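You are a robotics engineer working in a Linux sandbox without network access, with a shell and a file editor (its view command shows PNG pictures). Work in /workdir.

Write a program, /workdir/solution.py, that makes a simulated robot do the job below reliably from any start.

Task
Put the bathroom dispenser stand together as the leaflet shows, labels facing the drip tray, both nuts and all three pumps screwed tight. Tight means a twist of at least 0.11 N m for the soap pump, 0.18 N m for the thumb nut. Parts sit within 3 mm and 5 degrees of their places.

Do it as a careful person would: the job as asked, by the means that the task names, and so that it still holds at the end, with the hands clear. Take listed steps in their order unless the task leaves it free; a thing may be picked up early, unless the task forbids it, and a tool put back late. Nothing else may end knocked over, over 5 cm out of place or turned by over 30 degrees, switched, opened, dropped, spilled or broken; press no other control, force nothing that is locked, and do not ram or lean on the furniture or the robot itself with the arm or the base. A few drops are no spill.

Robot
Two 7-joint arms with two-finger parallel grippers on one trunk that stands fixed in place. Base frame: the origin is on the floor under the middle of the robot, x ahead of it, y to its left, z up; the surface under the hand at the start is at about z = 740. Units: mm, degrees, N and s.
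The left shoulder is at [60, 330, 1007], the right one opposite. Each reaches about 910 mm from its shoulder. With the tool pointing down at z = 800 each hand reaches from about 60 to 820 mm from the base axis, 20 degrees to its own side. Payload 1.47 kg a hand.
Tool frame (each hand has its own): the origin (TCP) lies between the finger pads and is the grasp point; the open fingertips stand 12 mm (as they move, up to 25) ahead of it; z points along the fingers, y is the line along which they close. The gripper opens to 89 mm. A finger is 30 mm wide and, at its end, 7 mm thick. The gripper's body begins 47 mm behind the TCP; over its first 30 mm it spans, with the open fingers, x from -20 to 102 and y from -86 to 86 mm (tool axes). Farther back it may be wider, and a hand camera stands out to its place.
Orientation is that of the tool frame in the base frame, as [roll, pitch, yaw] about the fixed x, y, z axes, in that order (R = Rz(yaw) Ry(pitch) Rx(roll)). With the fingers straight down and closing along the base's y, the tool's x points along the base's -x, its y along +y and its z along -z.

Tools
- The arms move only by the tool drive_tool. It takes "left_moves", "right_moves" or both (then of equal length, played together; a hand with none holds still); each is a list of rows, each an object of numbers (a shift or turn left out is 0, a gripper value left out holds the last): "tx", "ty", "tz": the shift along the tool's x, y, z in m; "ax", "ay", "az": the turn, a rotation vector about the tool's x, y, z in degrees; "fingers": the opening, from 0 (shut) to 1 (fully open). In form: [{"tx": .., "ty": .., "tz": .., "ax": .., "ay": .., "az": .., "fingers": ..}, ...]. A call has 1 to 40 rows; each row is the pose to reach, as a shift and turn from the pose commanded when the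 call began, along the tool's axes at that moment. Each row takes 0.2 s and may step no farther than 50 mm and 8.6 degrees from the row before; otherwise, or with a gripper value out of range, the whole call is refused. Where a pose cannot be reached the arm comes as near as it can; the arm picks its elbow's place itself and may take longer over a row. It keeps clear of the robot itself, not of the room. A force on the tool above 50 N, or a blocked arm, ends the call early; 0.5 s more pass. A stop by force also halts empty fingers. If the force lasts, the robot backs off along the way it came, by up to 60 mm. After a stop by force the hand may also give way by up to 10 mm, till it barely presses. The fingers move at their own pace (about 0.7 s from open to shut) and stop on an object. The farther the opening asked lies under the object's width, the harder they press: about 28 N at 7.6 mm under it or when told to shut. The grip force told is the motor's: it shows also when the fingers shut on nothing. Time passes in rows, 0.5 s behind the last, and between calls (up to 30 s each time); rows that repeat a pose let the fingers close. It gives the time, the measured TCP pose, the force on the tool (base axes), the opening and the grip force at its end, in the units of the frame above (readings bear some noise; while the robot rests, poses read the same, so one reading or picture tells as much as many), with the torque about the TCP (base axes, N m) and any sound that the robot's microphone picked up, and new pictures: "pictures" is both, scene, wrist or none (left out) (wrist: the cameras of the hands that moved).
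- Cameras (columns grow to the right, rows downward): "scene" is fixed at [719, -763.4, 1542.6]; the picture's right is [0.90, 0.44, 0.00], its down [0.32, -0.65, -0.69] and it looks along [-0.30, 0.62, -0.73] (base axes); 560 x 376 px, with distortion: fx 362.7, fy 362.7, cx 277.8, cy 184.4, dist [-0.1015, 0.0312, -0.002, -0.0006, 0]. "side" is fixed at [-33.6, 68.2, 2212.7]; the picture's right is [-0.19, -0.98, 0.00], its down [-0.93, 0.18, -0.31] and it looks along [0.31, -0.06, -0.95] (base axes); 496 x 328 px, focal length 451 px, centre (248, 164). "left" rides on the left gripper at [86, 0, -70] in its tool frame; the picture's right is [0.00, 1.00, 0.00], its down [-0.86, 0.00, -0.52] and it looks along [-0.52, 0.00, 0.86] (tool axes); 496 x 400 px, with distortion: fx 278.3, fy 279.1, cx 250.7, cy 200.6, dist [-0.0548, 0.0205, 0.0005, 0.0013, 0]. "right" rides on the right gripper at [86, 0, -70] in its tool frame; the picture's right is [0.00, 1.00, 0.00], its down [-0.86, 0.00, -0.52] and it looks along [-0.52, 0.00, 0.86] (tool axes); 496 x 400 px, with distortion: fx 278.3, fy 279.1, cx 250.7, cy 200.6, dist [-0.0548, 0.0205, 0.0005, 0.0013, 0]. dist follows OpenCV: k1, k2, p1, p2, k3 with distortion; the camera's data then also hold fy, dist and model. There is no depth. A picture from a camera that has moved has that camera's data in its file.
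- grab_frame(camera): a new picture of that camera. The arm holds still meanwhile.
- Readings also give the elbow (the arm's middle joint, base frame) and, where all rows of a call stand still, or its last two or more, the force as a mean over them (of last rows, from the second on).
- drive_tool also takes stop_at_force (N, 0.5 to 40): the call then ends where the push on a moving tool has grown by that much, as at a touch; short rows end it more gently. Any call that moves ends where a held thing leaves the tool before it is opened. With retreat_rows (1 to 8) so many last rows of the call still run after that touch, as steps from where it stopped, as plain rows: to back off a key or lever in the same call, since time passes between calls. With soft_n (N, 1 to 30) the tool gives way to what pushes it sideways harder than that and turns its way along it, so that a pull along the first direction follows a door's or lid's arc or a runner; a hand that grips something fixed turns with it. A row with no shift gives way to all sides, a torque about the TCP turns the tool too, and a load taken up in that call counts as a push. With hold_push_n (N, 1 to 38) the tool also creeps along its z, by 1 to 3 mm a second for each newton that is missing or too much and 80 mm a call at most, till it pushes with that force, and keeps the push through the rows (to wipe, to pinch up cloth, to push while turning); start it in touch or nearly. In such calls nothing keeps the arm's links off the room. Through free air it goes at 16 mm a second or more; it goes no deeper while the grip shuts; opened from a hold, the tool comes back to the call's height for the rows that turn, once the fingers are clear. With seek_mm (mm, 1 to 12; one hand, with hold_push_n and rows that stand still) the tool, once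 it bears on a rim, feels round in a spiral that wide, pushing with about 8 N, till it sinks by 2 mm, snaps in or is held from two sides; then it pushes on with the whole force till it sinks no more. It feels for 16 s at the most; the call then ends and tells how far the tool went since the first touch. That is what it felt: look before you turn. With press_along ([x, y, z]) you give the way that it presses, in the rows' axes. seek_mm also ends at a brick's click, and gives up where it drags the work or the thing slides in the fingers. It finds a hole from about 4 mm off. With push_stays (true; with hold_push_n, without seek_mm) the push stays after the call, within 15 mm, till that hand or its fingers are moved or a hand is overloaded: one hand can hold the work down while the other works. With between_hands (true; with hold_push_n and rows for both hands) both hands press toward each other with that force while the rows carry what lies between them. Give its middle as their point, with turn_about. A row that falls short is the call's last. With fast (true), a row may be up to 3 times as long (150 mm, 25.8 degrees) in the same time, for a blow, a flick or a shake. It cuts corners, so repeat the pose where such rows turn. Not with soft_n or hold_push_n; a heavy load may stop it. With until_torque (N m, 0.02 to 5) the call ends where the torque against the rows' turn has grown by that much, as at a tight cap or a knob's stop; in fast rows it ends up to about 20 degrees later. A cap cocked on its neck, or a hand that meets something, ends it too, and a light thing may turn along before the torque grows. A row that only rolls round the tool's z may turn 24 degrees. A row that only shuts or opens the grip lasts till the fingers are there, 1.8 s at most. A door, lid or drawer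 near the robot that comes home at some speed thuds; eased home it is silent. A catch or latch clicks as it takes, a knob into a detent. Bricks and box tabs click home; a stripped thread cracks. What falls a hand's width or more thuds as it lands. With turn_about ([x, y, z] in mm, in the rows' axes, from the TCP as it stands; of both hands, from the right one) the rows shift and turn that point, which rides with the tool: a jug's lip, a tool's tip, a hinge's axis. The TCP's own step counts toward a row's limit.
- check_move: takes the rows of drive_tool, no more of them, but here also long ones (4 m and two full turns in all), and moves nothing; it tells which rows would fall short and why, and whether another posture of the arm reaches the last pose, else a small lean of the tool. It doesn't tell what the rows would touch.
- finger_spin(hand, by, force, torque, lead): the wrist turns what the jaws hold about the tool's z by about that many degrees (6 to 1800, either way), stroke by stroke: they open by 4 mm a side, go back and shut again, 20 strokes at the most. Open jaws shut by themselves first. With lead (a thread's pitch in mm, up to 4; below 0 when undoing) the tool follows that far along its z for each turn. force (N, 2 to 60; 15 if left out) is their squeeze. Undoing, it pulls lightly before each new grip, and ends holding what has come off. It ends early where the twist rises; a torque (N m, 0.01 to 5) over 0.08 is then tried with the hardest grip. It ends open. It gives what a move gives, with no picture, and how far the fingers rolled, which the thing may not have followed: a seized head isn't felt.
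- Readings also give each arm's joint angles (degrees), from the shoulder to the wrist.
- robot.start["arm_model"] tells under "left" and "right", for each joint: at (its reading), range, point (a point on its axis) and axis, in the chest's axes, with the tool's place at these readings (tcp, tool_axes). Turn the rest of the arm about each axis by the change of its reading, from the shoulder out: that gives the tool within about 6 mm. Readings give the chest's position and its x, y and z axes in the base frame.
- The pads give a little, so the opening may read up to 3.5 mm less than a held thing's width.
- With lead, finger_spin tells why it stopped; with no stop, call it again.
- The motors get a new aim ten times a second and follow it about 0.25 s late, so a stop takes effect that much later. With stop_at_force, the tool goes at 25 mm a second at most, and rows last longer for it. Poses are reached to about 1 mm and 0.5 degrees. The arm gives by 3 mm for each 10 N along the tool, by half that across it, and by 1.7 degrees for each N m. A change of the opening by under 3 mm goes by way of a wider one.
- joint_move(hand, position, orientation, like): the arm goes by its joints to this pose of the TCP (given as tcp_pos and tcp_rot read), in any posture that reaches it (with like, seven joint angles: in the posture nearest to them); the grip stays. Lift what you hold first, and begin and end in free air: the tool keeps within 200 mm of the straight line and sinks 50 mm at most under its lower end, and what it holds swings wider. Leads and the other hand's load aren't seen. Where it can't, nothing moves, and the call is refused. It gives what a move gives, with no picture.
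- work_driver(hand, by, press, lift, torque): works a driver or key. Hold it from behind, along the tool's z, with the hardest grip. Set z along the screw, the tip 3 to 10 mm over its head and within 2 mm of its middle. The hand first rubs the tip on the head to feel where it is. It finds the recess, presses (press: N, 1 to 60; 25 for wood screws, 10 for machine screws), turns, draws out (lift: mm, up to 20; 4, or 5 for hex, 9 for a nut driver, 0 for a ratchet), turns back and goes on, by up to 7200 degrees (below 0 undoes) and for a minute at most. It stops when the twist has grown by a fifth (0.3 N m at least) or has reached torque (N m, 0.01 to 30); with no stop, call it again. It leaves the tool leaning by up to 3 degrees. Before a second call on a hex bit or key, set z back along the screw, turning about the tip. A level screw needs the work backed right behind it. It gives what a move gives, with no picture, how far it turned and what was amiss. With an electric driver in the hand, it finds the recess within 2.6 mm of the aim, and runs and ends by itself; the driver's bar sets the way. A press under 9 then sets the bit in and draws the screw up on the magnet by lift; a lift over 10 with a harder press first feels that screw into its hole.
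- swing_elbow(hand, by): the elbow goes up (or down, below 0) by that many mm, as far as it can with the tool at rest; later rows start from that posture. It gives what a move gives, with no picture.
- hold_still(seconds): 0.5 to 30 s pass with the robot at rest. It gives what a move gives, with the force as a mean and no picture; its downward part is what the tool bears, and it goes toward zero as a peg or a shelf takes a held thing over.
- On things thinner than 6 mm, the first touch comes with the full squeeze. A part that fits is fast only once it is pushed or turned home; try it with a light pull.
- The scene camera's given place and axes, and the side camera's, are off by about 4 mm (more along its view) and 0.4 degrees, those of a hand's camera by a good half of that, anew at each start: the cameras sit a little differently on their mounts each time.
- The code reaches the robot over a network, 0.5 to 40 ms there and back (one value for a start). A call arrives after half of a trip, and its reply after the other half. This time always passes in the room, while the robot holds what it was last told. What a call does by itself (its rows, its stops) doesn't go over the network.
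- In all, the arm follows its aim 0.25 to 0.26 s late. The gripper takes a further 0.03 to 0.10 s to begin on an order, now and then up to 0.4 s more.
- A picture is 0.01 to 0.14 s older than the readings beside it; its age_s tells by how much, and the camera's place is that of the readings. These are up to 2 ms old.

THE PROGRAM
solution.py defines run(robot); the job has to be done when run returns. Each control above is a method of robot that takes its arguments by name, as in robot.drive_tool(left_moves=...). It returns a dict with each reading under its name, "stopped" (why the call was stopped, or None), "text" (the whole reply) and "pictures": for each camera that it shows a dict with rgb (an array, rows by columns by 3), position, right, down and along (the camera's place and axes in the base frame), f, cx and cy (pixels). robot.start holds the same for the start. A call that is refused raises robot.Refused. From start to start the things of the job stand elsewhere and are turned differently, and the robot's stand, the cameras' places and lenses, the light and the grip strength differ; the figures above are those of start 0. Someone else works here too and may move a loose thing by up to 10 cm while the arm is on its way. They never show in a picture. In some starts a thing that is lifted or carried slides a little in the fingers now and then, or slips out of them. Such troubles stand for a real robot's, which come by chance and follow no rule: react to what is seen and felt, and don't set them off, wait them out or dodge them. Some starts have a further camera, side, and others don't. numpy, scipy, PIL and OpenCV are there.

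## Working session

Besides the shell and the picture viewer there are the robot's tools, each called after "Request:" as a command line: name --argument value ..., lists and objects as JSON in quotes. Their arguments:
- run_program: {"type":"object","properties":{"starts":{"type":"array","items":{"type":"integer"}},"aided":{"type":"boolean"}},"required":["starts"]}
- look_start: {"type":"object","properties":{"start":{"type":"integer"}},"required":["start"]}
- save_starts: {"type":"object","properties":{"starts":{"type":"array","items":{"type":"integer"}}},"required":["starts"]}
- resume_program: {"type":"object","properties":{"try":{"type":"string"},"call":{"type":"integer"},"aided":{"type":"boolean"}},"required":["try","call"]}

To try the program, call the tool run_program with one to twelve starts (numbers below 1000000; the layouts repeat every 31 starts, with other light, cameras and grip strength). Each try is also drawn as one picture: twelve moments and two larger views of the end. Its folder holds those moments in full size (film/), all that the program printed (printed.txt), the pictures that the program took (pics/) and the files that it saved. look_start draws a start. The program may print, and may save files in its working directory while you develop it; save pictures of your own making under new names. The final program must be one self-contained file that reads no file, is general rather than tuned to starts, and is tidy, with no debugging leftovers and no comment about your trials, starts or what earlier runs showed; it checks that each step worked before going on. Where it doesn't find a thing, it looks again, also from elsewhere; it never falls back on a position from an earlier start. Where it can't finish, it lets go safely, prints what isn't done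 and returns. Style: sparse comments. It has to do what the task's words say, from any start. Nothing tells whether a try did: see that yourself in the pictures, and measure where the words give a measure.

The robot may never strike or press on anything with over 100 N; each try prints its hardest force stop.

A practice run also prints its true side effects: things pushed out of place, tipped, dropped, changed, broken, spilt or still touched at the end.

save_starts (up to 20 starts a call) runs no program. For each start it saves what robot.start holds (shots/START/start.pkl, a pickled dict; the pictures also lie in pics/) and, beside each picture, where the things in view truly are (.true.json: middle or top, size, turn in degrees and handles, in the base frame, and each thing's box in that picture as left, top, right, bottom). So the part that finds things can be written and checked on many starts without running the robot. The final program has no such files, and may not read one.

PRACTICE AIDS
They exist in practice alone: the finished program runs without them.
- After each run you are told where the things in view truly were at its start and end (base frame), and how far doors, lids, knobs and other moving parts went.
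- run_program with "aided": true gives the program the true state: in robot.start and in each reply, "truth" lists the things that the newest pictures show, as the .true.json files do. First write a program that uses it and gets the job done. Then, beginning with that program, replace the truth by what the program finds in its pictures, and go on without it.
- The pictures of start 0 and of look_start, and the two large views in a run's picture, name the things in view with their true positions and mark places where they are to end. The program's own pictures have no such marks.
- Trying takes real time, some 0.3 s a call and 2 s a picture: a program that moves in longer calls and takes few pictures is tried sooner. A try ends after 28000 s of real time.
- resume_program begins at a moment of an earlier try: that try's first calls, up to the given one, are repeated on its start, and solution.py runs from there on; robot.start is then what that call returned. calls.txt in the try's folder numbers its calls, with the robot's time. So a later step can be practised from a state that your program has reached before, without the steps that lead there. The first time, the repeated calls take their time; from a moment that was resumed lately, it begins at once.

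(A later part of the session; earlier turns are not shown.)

```bash
cd /workdir; ls -la . src tools; wc -l src/*.py; cat src/p1_geometry.py
```

```text
.:
total 76
drwxr-xr-x 10 agent agent  4096 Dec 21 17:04 .
drwxr-xr-x 22 root  root   4096 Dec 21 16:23 ..
drwxr-xr-x  2 agent agent  4096 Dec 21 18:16 __pycache__
drwxr-xr-x  2 agent agent  4096 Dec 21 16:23 pics
drwxr-xr-x 36 agent agent  4096 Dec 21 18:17 runs
drwxr-xr-x 41 agent agent  4096 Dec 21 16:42 shots
-rw-r--r--  1 agent agent 34178 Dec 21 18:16 solution.py
drwxr-xr-x  2 agent agent  4096 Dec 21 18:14 src
drwxr-xr-x  3 agent agent  4096 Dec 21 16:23 start0
drwxr-xr-x  2 agent agent  4096 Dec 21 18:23 tools
drwxr-xr-x  2 agent agent  4096 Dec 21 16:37 view

src:
total 120
drwxr-xr-x  2 agent agent  4096 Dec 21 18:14 .
drwxr-xr-x 10 agent agent  4096 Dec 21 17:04 ..
-rw-r--r--  1 agent agent  1035 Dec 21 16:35 e1.py
-rw-r--r--  1 agent agent  1236 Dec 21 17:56 e10.py
-rw-r--r--  1 agent agent   910 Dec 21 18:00 e11.py
-rw-r--r--  1 agent agent   892 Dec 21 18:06 e12.py
-rw-r--r--  1 agent agent   928 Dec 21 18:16 e13.py
-rw-r--r--  1 agent agent  1966 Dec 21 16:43 e2.py
-rw-r--r--  1 agent agent   406 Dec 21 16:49 e3.py
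-rw-r--r--  1 agent agent  2248 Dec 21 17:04 e4.py
-rw-r--r--  1 agent agent  1671 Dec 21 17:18 e5.py
-rw-r--r--  1 agent agent  1129 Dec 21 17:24 e6.py
-rw-r--r--  1 agent agent   678 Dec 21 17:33 e7.py
-rw-r--r--  1 agent agent   832 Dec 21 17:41 e8.py
-rw-r--r--  1 agent agent  1363 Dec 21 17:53 e9.py
-rw-r--r--  1 agent agent  9850 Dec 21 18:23 p1_geometry.py
-rw-r--r--  1 agent agent  6203 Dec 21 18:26 p2_parts.py
-rw-r--r--  1 agent agent 15582 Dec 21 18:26 p3_fit.py
-rw-r--r--  1 agent agent  7290 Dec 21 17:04 p4_arm.py
-rw-r--r--  1 agent agent  4680 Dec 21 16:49 x_base.py
-rw-r--r--  1 agent agent  5451 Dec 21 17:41 x_lab.py

tools:
total 52
drwxr-xr-x  2 agent agent 4096 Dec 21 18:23 .
drwxr-xr-x 10 agent agent 4096 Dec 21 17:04 ..
-rw-r--r--  1 agent agent 3211 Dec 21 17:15 ba.py
-rwxr-xr-x  1 agent agent  116 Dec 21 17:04 bx.sh
-rw-r--r--  1 agent agent 1424 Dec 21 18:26 det.py
-rw-r--r--  1 agent agent 2446 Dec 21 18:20 dev.py
-rw-r--r--  1 agent agent 1839 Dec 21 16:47 geo.py
-rwxr-xr-x  1 agent agent   44 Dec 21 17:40 last.sh
-rw-r--r--  1 agent agent 1658 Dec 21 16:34 lay.py
-rw-r--r--  1 agent agent  441 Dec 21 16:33 mont.py
-rw-r--r--  1 agent agent  796 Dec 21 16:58 opt.py
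-rw-r--r--  1 agent agent  527 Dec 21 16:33 ov.py
-rw-r--r--  1 agent agent  831 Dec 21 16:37 snaps.py
   25 src/e1.py
   26 src/e10.py
   22 src/e11.py
   18 src/e12.py
   18 src/e13.py
   38 src/e2.py
   10 src/e3.py
   36 src/e4.py
   31 src/e5.py
   21 src/e6.py
   11 src/e7.py
   17 src/e8.py
   26 src/e9.py
  271 src/p1_geometry.py
  120 src/p2_parts.py
  302 src/p3_fit.py
  147 src/p4_arm.py
   77 src/x_base.py
   72 src/x_lab.py
 1288 total
"""Assembles the bathroom dispenser stand. Units: mm, degrees, N; poses are 4 x 4 matrices."""
import functools
import itertools

import cv2
import numpy as np
from scipy import ndimage
from scipy.spatial.transform import Rotation

TABLE = 740.0
OPEN = 89.0
UP = np.array([0.0, 0.0, 1.0])


class Trouble(Exception):
    """A step did not work."""


# ---------------------------------------------------------------- poses

def norm(v):
    return np.linalg.norm(v, axis=-1)


def unit(v):
    v = np.asarray(v, float)
    return v / np.maximum(norm(v), 1e-9)[..., None]


def frame(axes=np.eye(3), origin=(0, 0, 0)):
    pose = np.eye(4)
    pose[:3, :3], pose[:3, 3] = axes, origin
    return pose


def shift(x=0, y=0, z=0):
    return frame(origin=(x, y, z))


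def turn(x=0, y=0, z=0):
    return frame(Rotation.from_rotvec([x, y, z], degrees=True).as_matrix())


def upright(x, y, yaw=0, z=TABLE):
    return shift(x, y, z) @ turn(z=yaw)


def inverse(pose):
    return frame(pose[:3, :3].T, -pose[:3, :3].T @ pose[:3, 3])


def apply(pose, points):
    return np.asarray(points, float) @ pose[:3, :3].T + pose[:3, 3]


def rotation_between(a, b):
    return Rotation.from_matrix(b[:3, :3] @ a[:3, :3].T).as_rotvec(degrees=True)


def yaw_of(pose):
    return np.degrees(np.arctan2(pose[1, 0], pose[0, 0]))


def angle_between(a, b):
    return np.degrees(np.arccos(np.clip(unit(a) @ unit(b), -1, 1)))


def nudged(pose, twist):
    """The pose shifted, and turned about its own origin, in base axes."""
    return frame(turn(*twist[3:])[:3, :3] @ pose[:3, :3], pose[:3, 3] + twist[:3])


def ramp(values, low, high):
    return np.clip((values - low) / (high - low), 0, 1)


def blend(a, b, part):
    return nudged(a, part * np.r_[b[:3, 3] - a[:3, 3], rotation_between(a, b)])


def aimed(z, x):
    """Axes with this z, and with x as near to the given one as can be."""
    z = unit(z)
    y = unit(np.cross(z, x))
    return np.c_[np.cross(y, z), y, z]


def lattice(*axes):
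    return np.array(list(itertools.product(*axes)), float)


# ---------------------------------------------------------------- solids
# An outline is a set of rows: point, normal of the plane through eye and edge, tone.
# The tone is -1 where the inside is darker than the outside, 1 where lighter, else 0.

NO_EDGES = np.zeros((0, 7))


def edge_rows(points, tangents, outward, eye, tone):
    normals = unit(np.cross(points - eye, tangents))
    normals *= np.where(np.sum(normals * outward, -1) < 0, -1, 1)[:, None]
    return np.c_[points, normals, np.full(len(points), tone)]


def line_rows(a, b, outward, eye, tone, gap):
    count = max(1, int(norm(b - a) / gap))
    parts = (np.arange(count)[:, None] + 0.5) / count
    return edge_rows(a + parts * (b - a), b - a, outward, eye, tone)


def circle(count):
    angles = np.arange(count) * 2 * np.pi / count
    return np.c_[np.cos(angles), np.sin(angles), np.zeros(count)]


class Box:
    def __init__(self, x, y, z, tone=0, fillet=0, edges=True):
        spans = np.array([s if np.ndim(s) else (-s, s) for s in (x, y, z)], float)
        self.mid, self.half = spans.mean(1), np.ptp(spans, axis=1) / 2
        self.tone, self.fillet, self.edges = tone, fillet, edges
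        self.corners = self.mid + self.half * lattice(*[(-1, 1)] * 3)

    def distance(self, points):
        d = np.abs(points - self.mid) - self.half
        return norm(np.maximum(d, 0)) + np.minimum(d.max(-1), 0)

    def hides(self, eye, points):
        half = self.half - min(0.4 + 0.6 * self.fillet, 0.8 * self.half.min())
        rays = points - eye + 1e-9
        a, b = (self.mid - half - eye) / rays, (self.mid + half - eye) / rays
        return np.maximum(np.minimum(a, b).max(1), 0) < np.minimum(np.maximum(a, b).min(1), 1)

    def outline(self, eye, gap):
        rows, core, axes = [NO_EDGES], self.half - self.fillet, np.eye(3)
        for k, si, sj in itertools.product(range(3 * self.edges), (-1, 1), (-1, 1)):
            ni, nj = si * axes[k - 1], sj * axes[k - 2]
            mid, along = self.mid + (ni + nj) * core, axes[k] * core
            facing = sum(n @ (eye - mid) > 0 for n in (ni, nj))
            if facing == 1 or facing == 2 and not self.fillet:
                new = line_rows(mid - along, mid + along, ni + nj, eye, self.tone * (facing == 1), gap)
                new[:, :3] += self.fillet * new[:, 3:6]
                rows.append(new)
        return np.vstack(rows)

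    def skin(self, gap):
        points = lattice(*[np.linspace(-h, h, int(2 * h / gap) + 2) for h in self.half])
        return self.mid + points[np.isclose(np.abs(points), self.half).any(1)]


class Cylinder:
    def __init__(self, radius, z, x=0, y=0, tone=0, edges=True):
        self.radius, self.mid, self.half = radius, np.array([x, y, np.mean(z)]), np.ptp(z) / 2
        self.tone, self.edges = tone, edges
        self.corners = np.vstack([self.mid + radius * circle(16) + s * self.half * UP for s in (-1, 1)])

    def distance(self, points):
        p = points - self.mid
        r, z = norm(p[..., :2]) - self.radius, np.abs(p[..., 2]) - self.half
        return np.hypot(np.maximum(r, 0), np.maximum(z, 0)) + np.minimum(np.maximum(r, z), 0)

    def hides(self, eye, points):
        o, rays = eye - self.mid, points - eye + 1e-9
        a, b = np.sum(rays[:, :2] ** 2, 1), rays[:, :2] @ o[:2]
        root = np.sqrt(np.maximum(b * b - a * (o[:2] @ o[:2] - (self.radius - 0.4) ** 2), 0))
        caps = (np.array([[-1], [1]]) * (self.half - 0.4) - o[2]) / rays[:, 2]
        enter = np.maximum(np.maximum((-b - root) / a, caps.min(0)), 0)
        return enter < np.minimum(np.minimum((-b + root) / a, caps.max(0)), 1)

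    def outline(self, eye, gap):
        rows, o = [NO_EDGES], eye - self.mid
        if not self.edges:
            return NO_EDGES
        ring = circle(max(10, int(6.3 * self.radius / gap)))
        for s in (-1, 1):
            points = self.mid + self.radius * ring + s * self.half * UP
            side, cap = ring @ o > self.radius, s * o[2] > self.half
            new = edge_rows(points, np.cross(UP, ring), ring + s * UP, eye, self.tone)
            rows.append(new[(side != cap) | (cap and not self.tone)])
            if norm(o[:2]) > self.radius:
                a = np.arctan2(o[1], o[0]) + s * np.arccos(self.radius / norm(o[:2]))
                out = np.array([np.cos(a), np.sin(a), 0])
                mid = self.mid + self.radius * out
                rows.append(line_rows(mid - self.half * UP, mid + self.half * UP, out, eye, self.tone, gap))
        return np.vstack(rows)

    def skin(self, gap):
        ring = circle(max(4, int(6.3 * self.radius / gap) + 1)) * self.radius
        levels = np.linspace(-self.half, self.half, int(2 * self.half / gap) + 2)
        return np.vstack([self.mid + ring + z * UP for z in levels])


class Ring:
    """A round edge on a face that looks up."""

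    def __init__(self, radius, z, x=0, y=0, tone=0):
        self.radius, self.mid, self.tone = radius, np.array([x, y, z]), tone

    def outline(self, eye, gap):
        if eye[2] < self.mid[2]:
            return NO_EDGES
        ring = circle(max(10, int(6.3 * self.radius / gap)))
        return edge_rows(self.mid + self.radius * ring, np.cross(UP, ring), ring, eye, self.tone)


class Patch:
    """A rectangular edge on a face; it shows from the side that u x v points to."""

    def __init__(self, mid, u, v, tone=0):
        self.mid, self.u, self.v = (np.array(a, float) for a in (mid, u, v))
        self.tone = tone

    def outline(self, eye, gap):
        if unit(np.cross(self.u, self.v)) @ unit(eye - self.mid) < 0.2:
            return NO_EDGES
        sides = [(s * a, b) for a, b in ((self.u, self.v), (self.v, self.u)) for s in (-1, 1)]
        return np.vstack([line_rows(self.mid + a - b, self.mid + a + b, a, eye, self.tone, gap) for a, b in sides])


class Line:
    def __init__(self, a, b, outward, tone=0):
        self.a, self.b, self.outward = (np.array(v, float) for v in (a, b, outward))
        self.tone = tone

    def outline(self, eye, gap):
        return line_rows(self.a, self.b, self.outward, eye, self.tone, gap)


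class Thing:
    """Solids give its bulk, marks its further edges, rests the ways in which it can lie on a table.

    Probes are pairs of a shade and the points that show it; holds are where fingers can take it.
    """
    name, colour, solids, marks, probes, holds = "", None, [], [], [], []
    rests, period, loose = [np.eye(4)], 180, True

    def __init__(self, pose=None):
        self.pose, self.views, self.fitted = pose, [], False
        corners = np.vstack([s.corners for s in self.solids])
        self.bounds = Box(*np.c_[corners.min(0), corners.max(0)])

    @property
    def middle(self):
        return apply(self.pose, self.bounds.mid)

    @property
    def corners(self):
        return apply(self.pose, np.vstack([s.corners for s in self.solids]))

    def distance(self, points, within=np.inf):
        local = apply(inverse(self.pose), points)
        d = self.bounds.distance(local)
        near = d < within
        if near.any():
            d[near] = np.min([s.distance(local[near]) for s in self.solids], 0)
        return d

    def hides(self, eye, points):
        back = inverse(self.pose)
        eye, points = apply(back, eye), apply(back, points)
        hidden = self.bounds.hides(eye, points)
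        if hidden.any():
            hidden[hidden] = np.any([s.hides(eye, points[hidden]) for s in self.solids], 0)
        return hidden

    def outline(self, eye, gap):
        eye = apply(inverse(self.pose), eye)
        rows = np.vstack([part.outline(eye, gap) for part in self.solids + self.marks])
        return np.c_[apply(self.pose, rows[:, :3]), rows[:, 3:6] @ self.pose[:3, :3].T, rows[:, 6]]

    def skin(self, gap):
        return np.vstack([s.skin(gap) for s in self.solids])
```

```bash
cd /workdir; cat src/p2_parts.py
```

```text
# ---------------------------------------------------------------- the things
# Each stands on its own z = 0. On the stand, x runs from the first bottle to the last
# and -y points to the tray. A bottle's label and a pump's spout also look along -y.
# A hold is: a point between the pads, the way they close, the width, and how far past it the tips may go.

PLATE, ROW, TRAY_ROW, POST_TOP, STUD_TOP, BOTTLE_TOP, BAR_TOP = 12.0, 22.0, -31.0, 108.0, 126.0, 117.0, 6.0
SOCKETS, POSTS = (-70.0, 0.0, 70.0), (-126.0, 126.0)


class Stand(Thing):
    name, colour, period, loose = "stand", "steel", 360, False
    solids = ([Box(142, 55, (0, PLATE), fillet=4.5), Box(95, (TRAY_ROW - 21, TRAY_ROW + 21), (PLATE, 15), edges=False)]
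              + [Box((x - 26.5, x + 26.5), (ROW - 26.5, ROW + 26.5), (PLATE, 33), edges=False) for x in SOCKETS]
              + [Cylinder(6.9, (PLATE, POST_TOP), x, ROW) for x in POSTS]
              + [Cylinder(3.1, (POST_TOP, STUD_TOP), x, ROW) for x in POSTS])
    marks = ([Patch((0, TRAY_ROW, 14), (93.2, 0, 0), (0, 19.4, 0))]
             + [Patch((x, ROW, 33.2), (24.7, 0, 0), (0, 24.7, 0)) for x in SOCKETS])
    probes = [("steel", lattice((-95, -45, -25, 25, 45, 95), (5, 22, 39), (30,))),
              ("steel", lattice(SOCKETS, (ROW - 25, ROW + 25), (30,))),
              ("steel", np.r_[lattice((-120, -60, 0, 60, 120), (-53,), (10,)), lattice((-141, 141), (-30, 30), (10,))]),
              ("plain", np.r_[lattice((-120, 120), (-25,), (10,)), lattice((-155, 155), (-30,), (0,)),
                              lattice((-100, -30, 30, 100), (-70, 72), (0,))])]


class Bottle(Thing):
    period, rests = 90, [np.eye(4), shift(0, 50, 21.6) @ turn(x=90)]
    solids = [Box(21.6, 21.6, (0, 94.7), fillet=3), Cylinder(10.7, (94.7, BOTTLE_TOP))]
    marks = [Ring(7.6, BOTTLE_TOP, tone=-1)]
    holds = [((0, 0, z), way, 43.5, (14, 6)) for z in (70, 50) for way in ((1, 0, 0), (0, 1, 0))]

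    def __init__(self, name, colour):
        super().__init__()
        self.name, self.colour, self.label_found = name, colour, False
        self.probes = [(colour, 16 * circle(8) + 90 * UP), (colour, np.r_[14 * circle(4) + 12 * UP, 14 * circle(4) + 50 * UP])]
        if colour == "cream":
            self.probes.append(("white", 15 * circle(8) + 92 * UP))


class Bar(Thing):
    name, colour, rests = "lock bar", "brass", [shift(z=14), np.eye(4)]
    solids = [Box(140, 19, (0, BAR_TOP), fillet=0.1)]
    marks = [Ring(12.2, BAR_TOP, x) for x in SOCKETS] + [Ring(4.3, BAR_TOP, x) for x in POSTS]
    probes = [("brass", lattice((-135, -105, -35, 35, 105, 135), (-14, 14), (5,))),
              ("plain", lattice((-152, 152), (-12, 12), (0,)))]
    holds = [((x, 0, 3), (0, 1, 0), 38, (4, 1.5)) for x in (0, -35, 35)]


class Tray(Thing):
    name, colour = "drip tray", "dark"
    solids = [Box(90, 17, (0, 16), tone=-1, fillet=5)]
    marks = [Patch((0, 0, 16), (88, 0, 0), (0, 14.5, 0), -1)]
    probes = [("dark", lattice(np.linspace(-84, 84, 8), (-12, 12), (10,)))]
    holds = [((x, 0, 13), (0, 1, 0), 34, (4.5, 2.5)) for x in (0, -25, 25, -50, 50)]


class Nut(Thing):
    name, colour, period = "thumb nut", "dark", 1
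    solids = [Cylinder(13, (3.7, 17.4)), Cylinder(7, (0, 3.7), edges=False)]
    probes = [("dark", 9 * circle(8) + 15 * UP), ("light", 22 * circle(8) + 10 * UP)]
    holds = [((0, 0, 10.5), way, 26.3, (7.5, 3)) for way in circle(24)[:12]]


class Pump(Thing):
    name, colour, period = "soap pump", "dark", 360
    rests = ([shift(z=z) @ turn(x=tilt) @ shift(z=-70) for z, tilt in ((15.5, 102), (16, 90), (18, 76), (28, 102))]
             + [turn(x=15), shift(z=100) @ turn(x=180)])
    solids = [Cylinder(15.7, (62.2, 78), tone=-1), Cylinder(11.4, (87, 100.2), tone=-1),
              Cylinder(4, (78, 87), edges=False), Cylinder(2.2, (0.6, 62.2), tone=1),
              Box(3.1, (-34, -9), (93.2, 99.4), tone=-1, fillet=2.9)]
    probes = [("dark", np.r_[11 * circle(4) + 70 * UP, 6 * circle(4) + 93 * UP]),
              ("tube", lattice((0,), (0,), (6, 14, 22, 30, 38, 46)))]
    holds = [((0, 0, z), way, width, depths) for way in circle(24)[:12]
             for z, width, depths in ((70, 31.6, (9, 4)), (93.5, 22.8, (5,)), (45, 4.4, (6,)), (15, 4.4, (6,)))]


class Holder(Thing):
    name, colour, loose = "pump holder", "wood", False
    solids = [Box(115, 35, (0, 12)), Box(115, 22, (62, 78)), Box((-115, -103), 22, (12, 62)), Box((103, 115), 22, (12, 62))]
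    marks = [Ring(3, 78, x, tone=-1) for x in (-75, 0, 75)]
    probes = [("wood", lattice(np.linspace(-110, 110, 5), (-17, 17), (75,))),
              ("wood", lattice((-105, 0, 105), (-28, 28), (10,)))]


class Rest(Thing):
    name, colour, loose = "bar rest", "wood", False
    solids = [Box(96, 30, (0, 14), edges=False)]


class Leaflet(Thing):
    name, colour, loose, period = "leaflet", "white", False, 360
    rests = [shift(z=5) @ turn(x=60)]
    solids = [Box(210, (-4, 297), (-150, 0), edges=False)]
    marks = [Patch((0, 148.5, 0), (210, 0, 0), (0, 148.5, 0), 1)]
    probes = [("white", lattice(np.linspace(-195, 195, 8), (12, 35), (0,))),
              ("white", lattice((-200, 200), (80, 140, 200, 280), (0,))),
              ("plain", lattice(np.linspace(-195, 195, 8), (-14,), (12,)))]


def finger_reach(opening):
    """How far the fingertips stand ahead of the TCP."""
    return np.sqrt(55 ** 2 - (opening / 2 - 9) ** 2) - 30


def finger_hulls(opening):
    tip, y = finger_reach(opening), opening / 2
    hulls = [lattice((-16, 15), (y - 0.5, y + 6.5), (tip - 45, tip - 0.5)),
             lattice((-9, 9), (y, y + 13), (tip - 45, tip - 12)),
             np.vstack([lattice((-17, 17), (y, y + 19), (tip - 38, tip - 52)),
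                        lattice((-17, 17), (8, 54 + 0.38 * opening), (-45,))])]
    return [hull * [1, side, 1] for hull in hulls for side in (-1, 1)]


class ShutFingers(Thing):
    solids = [Box(1, 1, 1, edges=False)]
    marks = [line for s in (-1, 1) for line in (
        Line((15, 2 * s, 22.8), (15, 5.4 * s, 22.8), UP, -1), Line((15, 6.1 * s, 22), (15, 6.1 * s, 12), (0, s, 0), -1),
        Line((8.6, 8 * s, 11.8), (8.6, 12 * s, 11.8), UP, -1),
        Line((8.6, 12.8 * s, 11), (8.6, 12.8 * s, -3), (0, s, 0), -1))]
```

```bash
cd /workdir; cat src/p3_fit.py
```

```text
# ---------------------------------------------------------------- pictures

CAMERA = frame(aimed((-0.517, 0, 0.856), (0, 1, 0)), (85.6, 0, -70.4))


class View:
    """A picture without distortion. Its camera's mount error is shared, and is refined in place."""

    def __init__(self, picture, mount, tool=None, opening=0):
        self.focal = np.array([picture["f"], picture.get("fy", picture["f"])])
        self.centre = np.array([picture["cx"], picture["cy"]])
        rgb = np.asarray(picture["rgb"])
        self.size = np.array(rgb.shape[1::-1])
        matrix = np.vstack([np.c_[np.diag(self.focal), self.centre], UP])
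        maps = cv2.initUndistortRectifyMap(matrix, np.array(picture.get("dist", np.zeros(5)), float), None,
                                           matrix, tuple(self.size), cv2.CV_32FC1)
        self.rgb = cv2.remap(rgb.astype(np.float32), *maps, cv2.INTER_CUBIC, borderMode=cv2.BORDER_REPLICATE)
        self.rgb = np.maximum(self.rgb, 0)
        self.smooth = cv2.GaussianBlur(self.rgb, (0, 0), 0.6)
        place = picture["position"] if tool is None else apply(tool, CAMERA[:3, 3])
        self.given = frame(aimed(picture["along"], picture["right"]), place)
        self.mount, self.tool, self.table_from = mount, tool, 420
        self.free = np.zeros(rgb.shape[:2], np.float32)
        self.free[3:-3, 3:-3] = 1
        if tool is not None:
            for hull in finger_hulls(opening):
                self.paint(self.free, apply(tool, hull), 0, grow=3)

    @property
    def pose(self):
        return self.given @ shift(*self.mount[:3]) @ turn(*self.mount[3:])

    @property
    def eye(self):
        return self.pose[:3, 3]

    def project(self, points):
        local = apply(inverse(self.pose), points)
        return local[..., :2] / np.maximum(local[..., 2:], 5) * self.focal + self.centre

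    def rays(self, pixels):
        flat = (np.asarray(pixels, float) - self.centre) / self.focal
        return unit(np.concatenate([flat, np.ones_like(flat[..., :1])], -1)) @ self.pose[:3, :3].T

    def paint(self, image, corners, value, grow=0):
        hull = cv2.convexHull(np.round(self.project(corners) * 8).astype(np.int32))
        cv2.fillConvexPoly(image, hull, value, shift=3)
        if grow:
            cv2.polylines(image, [hull], True, value, 2 * grow, shift=3)

    def tones(self):
        """Logarithms of the colours, with the table's as zero."""
        def terms(pixels):
            u, v = np.moveaxis(pixels / self.size * 2 - 1, -1, 0)
            return np.stack([1 + 0 * u, u, v, u * u, u * v, v * v], -1)

        logs = np.log(self.smooth + 2)
        pixels = self.project(lattice(np.arange(self.table_from, 1000, 6), np.arange(-550, 550, 6), (TABLE,)))
        pixels = pixels[sample(self.free, pixels) > 0.5]
        if len(pixels) < 300:
            return logs - np.median(logs, (0, 1))
        values, basis = sample(logs, pixels), terms(pixels)
        light = np.vstack([np.median(values, 0), np.zeros((5, 3))])
        for width in (0.2, 0.12, 0.08):
            miss = values - basis @ light
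            weighted = basis.T * np.exp(-(miss.mean(1) / width) ** 2 - (np.ptp(miss, axis=1) / 0.05) ** 2)
            stiff = np.diag([1e-6] + [0.004 * len(pixels)] * 5)
            light = np.linalg.solve(weighted @ basis + stiff, weighted @ values)
        return logs - terms(np.dstack(np.meshgrid(*map(np.arange, self.size)))) @ light

    def shades(self):
        red, green, blue = np.moveaxis(self.tones.astype(np.float32), -1, 0)
        light, chroma = (red + green + blue) / 3, np.hypot(red - green, green - blue)
        hue, vivid = np.degrees(np.arctan2(green - blue, red - green)), ramp(chroma, 0.12, 0.22)
        dark = ramp(light, -0.35, -0.65) * ramp(chroma, 0.35, 0.22)
        sharp = cv2.GaussianBlur(np.abs(light - cv2.GaussianBlur(light, (0, 0), 2)), (0, 0), 1.5)
        ridge = light - cv2.morphologyEx(light, cv2.MORPH_OPEN, cv2.getStructuringElement(cv2.MORPH_ELLIPSE, (11, 11)))
        grey = 1 - cv2.dilate(np.maximum(vivid, cv2.blur(ramp(light, -0.8, -1.1), (5, 5))), np.ones((5, 5)))
        shades = {name: vivid * ramp(np.abs(hue - middle), width + 5, width - 3) for name, middle, width in
                  (("green", 140, 30), ("brown", 30, 19), ("wood", 53, 10), ("brass", 76, 13))}
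        shades.update(dark=dark, light=1 - dark, white=ramp(light, 0.05, 0.25) * (1 - vivid),
                      cream=ramp(cv2.blur(red - blue, (3, 3)), 0.01, 0.05) * (1 - vivid),
                      steel=ramp(sharp, 0.015, 0.06) * grey,
                      plain=ramp(sharp, 0.05, 0.015) * (1 - vivid) * ramp(np.abs(light), 0.6, 0.25),
                      tube=cv2.dilate(ramp(ridge, 0.06, 0.22) * ramp(light, -0.35, 0.05), np.ones((2, 2))))
        return shades

    def sees(self, points, blockers):
        seen = sample(self.free, self.project(points)) > 0.9
        for thing in blockers:
            if seen.any():
                seen[seen] = ~thing.hides(self.eye, points[seen])
        return seen


def sample(image, pixels):
    shape = pixels.shape[:-1]
    flat = pixels.reshape(-1, 2).astype(np.float32)
    padded = np.pad(flat, ((0, 256 - len(flat) % 256), (0, 0))).reshape(-1, 256, 2)
    values = cv2.remap(image, padded, None, cv2.INTER_LINEAR).reshape(-1, *image.shape[2:])
    return values[:len(flat)].reshape(shape + image.shape[2:])


class EdgeMatch:
    """The steps in brightness or colour that lie across a thing's visible edges in one view."""

    def __init__(self, thing, view, blockers, reach, own=False):
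        pose = view.pose
        eye = pose[:3, 3]
        rows = thing.outline(eye, max(1.5, 4 * norm(thing.middle - eye) / view.focal[0]))
        if own:
            rows = rows[~thing.hides(eye, rows[:, :3])]
        else:
            rows = rows[view.sees(rows[:, :3], [thing] + [b for b in blockers if b is not thing])]
        self.points, normals, tones = rows[:, :3], rows[:, 3:6], rows[:, 6:]
        local, local_normals = apply(inverse(pose), self.points), normals @ pose[:3, :3]
        across = unit(local_normals[:, :2])
        scale = (view.focal[0] / local[:, 2] / norm(local_normals[:, :2]))[:, None]
        lever = np.radians(np.cross(self.points - thing.pose[:3, 3], normals))
        self.by_pose = scale * np.c_[normals, lever]
        self.by_mount = -scale * np.c_[local_normals, np.radians(np.cross(local, local_normals))]

        pitch = 0.7
        steps = np.arange(-reach - 2, reach + 2.01, pitch)
        pixels = view.project(self.points)[:, None] + steps[:, None] * across[:, None]
        along = across[:, None, ::-1] * [1, -1]
        profile = np.mean([sample(view.smooth, pixels + k * along) for k in (-1.2, 0, 1.2)], 0)
        slope = (profile[:, 2:] - profile[:, :-2]) / (2 * pitch) / (profile.mean(1, keepdims=True) + 30)
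        size = norm(slope) / np.sqrt(3) * (tones * slope.sum(-1) <= 0)
        before, at, after = size[:, :-2], size[:, 1:-1], size[:, 2:]
        peak = (at > before) & (at >= after)
        if not own:
            peak &= sample(view.free, pixels[:, 2:-2]) > 0.5
        self.offsets = steps[2:-2] + pitch * 0.5 * (before - after) / np.minimum(before - 2 * at + after, -1e-9) * peak
        self.strength = peak * at ** 2 / (at ** 2 + 0.04 ** 2)

    def support(self, width=1.0):
        return np.max(self.strength * np.exp(-0.5 * (self.offsets / width) ** 2), 1, initial=0)

    def pull(self, moved, width):
        misses = self.offsets - moved[:, None]
        weights = self.strength * np.exp(-0.5 * (misses / width) ** 2)
        total = weights.sum(1)
        return (weights * self.offsets).sum(1) / (total + 1e-9), total / (total + 0.15)


def freedom(shifts, turns, axes=np.eye(3)):
    """How far a pose may be off along and about these axes, as a basis of twists."""
    return np.kron(np.eye(2), axes) * np.r_[shifts, turns]


FLAT = freedom((20, 20, 0), (0, 0, 15))
TUMBLED = freedom((10, 10, 6), (10, 10, 10))
MOUNT_SPREAD = np.array([2.0, 2.0, 2.0, 0.2, 0.2, 0.2])


def fit(thing, views, blockers, basis=FLAT, widths=(4, 2, 1)):
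    """Moves the thing till its edges meet those in the views; gives the part of them that is borne out."""
    total = np.zeros(basis.shape[1])
    for width in widths:
        matches = [EdgeMatch(thing, view, blockers, 2.5 * width) for view in views]
        step = np.zeros_like(total)
        for _ in range(8):
            normal, right = np.eye(len(step)), -total
            for match in matches:
                jacobian = match.by_pose @ basis
                target, weight = match.pull(jacobian @ step, width)
                weighted = jacobian.T * weight / (1 + width) ** 2
                normal, right = normal + weighted @ jacobian, right + weighted @ target
            step = np.linalg.solve(normal, right)
        thing.pose, total = nudged(thing.pose, basis @ step), total + step
    return edge_support(thing, views, blockers)


def edge_support(thing, views, blockers):
    support = np.concatenate([EdgeMatch(thing, view, blockers, 2).support() for view in views])
    return support.sum() / (len(support) + 5)


def calibrate(things, views, blockers, fingers=(), widths=(2, 1.2, 0.8, 0.8)):
    """Refines the cameras' mounts together with the poses of things that stand on the table."""
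    mounts = list({id(view.mount): view.mount for view in views}.values())
    count = 6 * (len(things) + len(mounts))
    slot = {id(item): slice(6 * i, 6 * i + 6) for i, item in enumerate(list(things) + mounts)}
    for width in widths:
        pairs = [(t, v, EdgeMatch(t, v, blockers, 2.5 * width)) for t in things for v in views]
        pairs += [(None, v, EdgeMatch(ShutFingers(v.tool), v, (), 4 * width, own=True)) for v in fingers]
        step = np.zeros(count)
        for _ in range(8):
            normal, right = np.eye(count), np.zeros(count)
            for mount in mounts:
                right[slot[id(mount)]] = -mount / MOUNT_SPREAD
            for thing, view, match in pairs:
                jacobian = np.zeros((len(match.points), count))
                jacobian[:, slot[id(view.mount)]] = match.by_mount * MOUNT_SPREAD
                if thing:
                    jacobian[:, slot[id(thing)]] = match.by_pose @ FLAT
                target, weight = match.pull(jacobian @ step, width if thing else 1.5 * width)
                weighted = jacobian.T * weight / (1 + width) ** 2
                normal, right = normal + weighted @ jacobian, right + weighted @ target
            step = np.linalg.solve(normal, right)
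        for thing in things:
            thing.pose = nudged(thing.pose, FLAT @ step[slot[id(thing)]])
        for mount in mounts:
            mount += MOUNT_SPREAD * step[slot[id(mount)]]



def shade_support(thing, views, blockers):
    """How well the views show the thing's shades where it is thought to be."""
    others, result = [b for b in blockers if b is not thing], 1.0
    for shade, points in thing.probes:
        points = apply(thing.pose, points)
        values = np.concatenate([sample(v.shades[shade], v.project(points))[v.sees(points, others)] for v in views])
        result *= (values.sum() + 0.3) / (len(values) + 1)
    return result ** (1 / len(thing.probes))


def likely_poses(thing, views, known, region, count):
    """The resting poses within the region that best meet the thing's probes."""
    step = 3 if thing.bounds.half.max() < 60 else 5
    margin = int(norm(thing.bounds.half) / step) * 2 + 12
    xs, ys = (np.arange(low - margin * step, high + margin * step, step) for low, high in region)
    grid = np.stack(np.meshgrid(xs, ys, 0, indexing="ij"), -1)[:, :, 0]
    usable = [view.free.copy() for view in views]
    for view, mask in zip(views, usable):
        for other in known:
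            if other.colour in (thing.colour, "white") or (other.colour, thing.colour) == ("wood", "brown"):
                for solid in other.solids:
                    view.paint(mask, apply(other.pose, solid.corners), 0, grow=1)

    @functools.cache
    def layer(shade, level):
        total, weight = 0.1, 0.3
        for view, mask in zip(views, usable):
            pixels = view.project(grid + (TABLE + 5 * level) * UP).astype(np.float32)
            seen = cv2.remap(mask if shade == thing.colour else view.free, pixels, None, cv2.INTER_NEAREST)
            total = total + seen * cv2.remap(view.shades[shade], pixels, None, cv2.INTER_LINEAR)
            weight = weight + seen
        return total / weight

    def strip(image, i, j):
        return image[margin + i:len(xs) - margin + i, margin + j:len(ys) - margin + j]

    poses, best, which = [], 0, 0
    for rest in thing.rests:
        period = thing.period if rest[2, 2] > 0.99 else 360
        for yaw in np.arange(0, period, 15 if isinstance(thing, Bottle) else 5):
            poses.append(turn(z=yaw) @ rest)
            score = 1
            for shade, points in thing.probes:
                cells = np.round(apply(poses[-1], points) / [step, step, 5]).astype(int).tolist()
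                score = score * sum(strip(layer(shade, k), i, j) for i, j, k in cells) / len(cells)
            best, which = np.maximum(best, score), np.where(score > best, len(poses) - 1, which)
    peaks = np.argwhere((best == ndimage.maximum_filter(best, 7)) & (best > 0.25 ** len(thing.probes)))
    peaks = sorted(map(tuple, peaks), key=lambda cell: -best[cell])[:count]
    return [shift(*(strip(grid, 0, 0)[cell] + TABLE * UP)) @ poses[which[cell]] for cell in peaks]


def settle(thing, views, blockers, widths=(6, 3, 1.5, 1)):
    """Fits the thing from where it roughly is; gives how well edges and shades bear the result out."""
    def best_of(variants, basis):
        results = []
        for variant in variants:
            thing.pose = variant
            results.append((fit(thing, views, blockers, basis, widths), thing.pose))
        support, thing.pose = max(results, key=lambda result: result[0])
        return support

    start = thing.pose
    if isinstance(thing, Pump):
        spouts = [start @ turn(z=roll) for roll in range(0, 360, 15)]
        tips = np.array([apply(pose, lattice((0,), (-22, -28, -32), (95,))) for pose in spouts])
        dark = sum(sample(view.shades["dark"] * view.free, view.project(tips)).sum(1) for view in views)
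        dark = dark * (tips[..., 2].min(1) > TABLE - 6)
        dark = dark * (dark >= ndimage.maximum_filter1d(dark, 5, mode="wrap"))
        support = best_of([spouts[i] for i in np.argsort(-dark)[:2]], TUMBLED)
    elif isinstance(thing, Bottle) and start[2, 2] > 0.9:
        support = best_of([start @ turn(z=yaw) for yaw in (0, 30, -30)], FLAT)
    elif isinstance(thing, Stand):
        support = best_of([start, start @ turn(z=180)], FLAT)
    else:
        support = best_of([start], FLAT)
    return support * np.sqrt(shade_support(thing, views, blockers))


def search(thing, views, known, region, count=5):
    """Puts the thing where the views show it best; gives how sure that is."""
    results = [(0, None)]
    for pose in likely_poses(thing, views, known, region, count):
        thing.pose = pose
        showing = [view for view in views if view.sees(thing.corners, ()).any()]
        if showing:
            score = settle(thing, showing, known)
            core = apply(thing.pose, [solid.mid for solid in thing.solids])
            if all(other.distance(core).min() > -1 for other in known):
                results.append((score, thing.pose))
    score, thing.pose = max(results, key=lambda result: result[0])
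    return score
```

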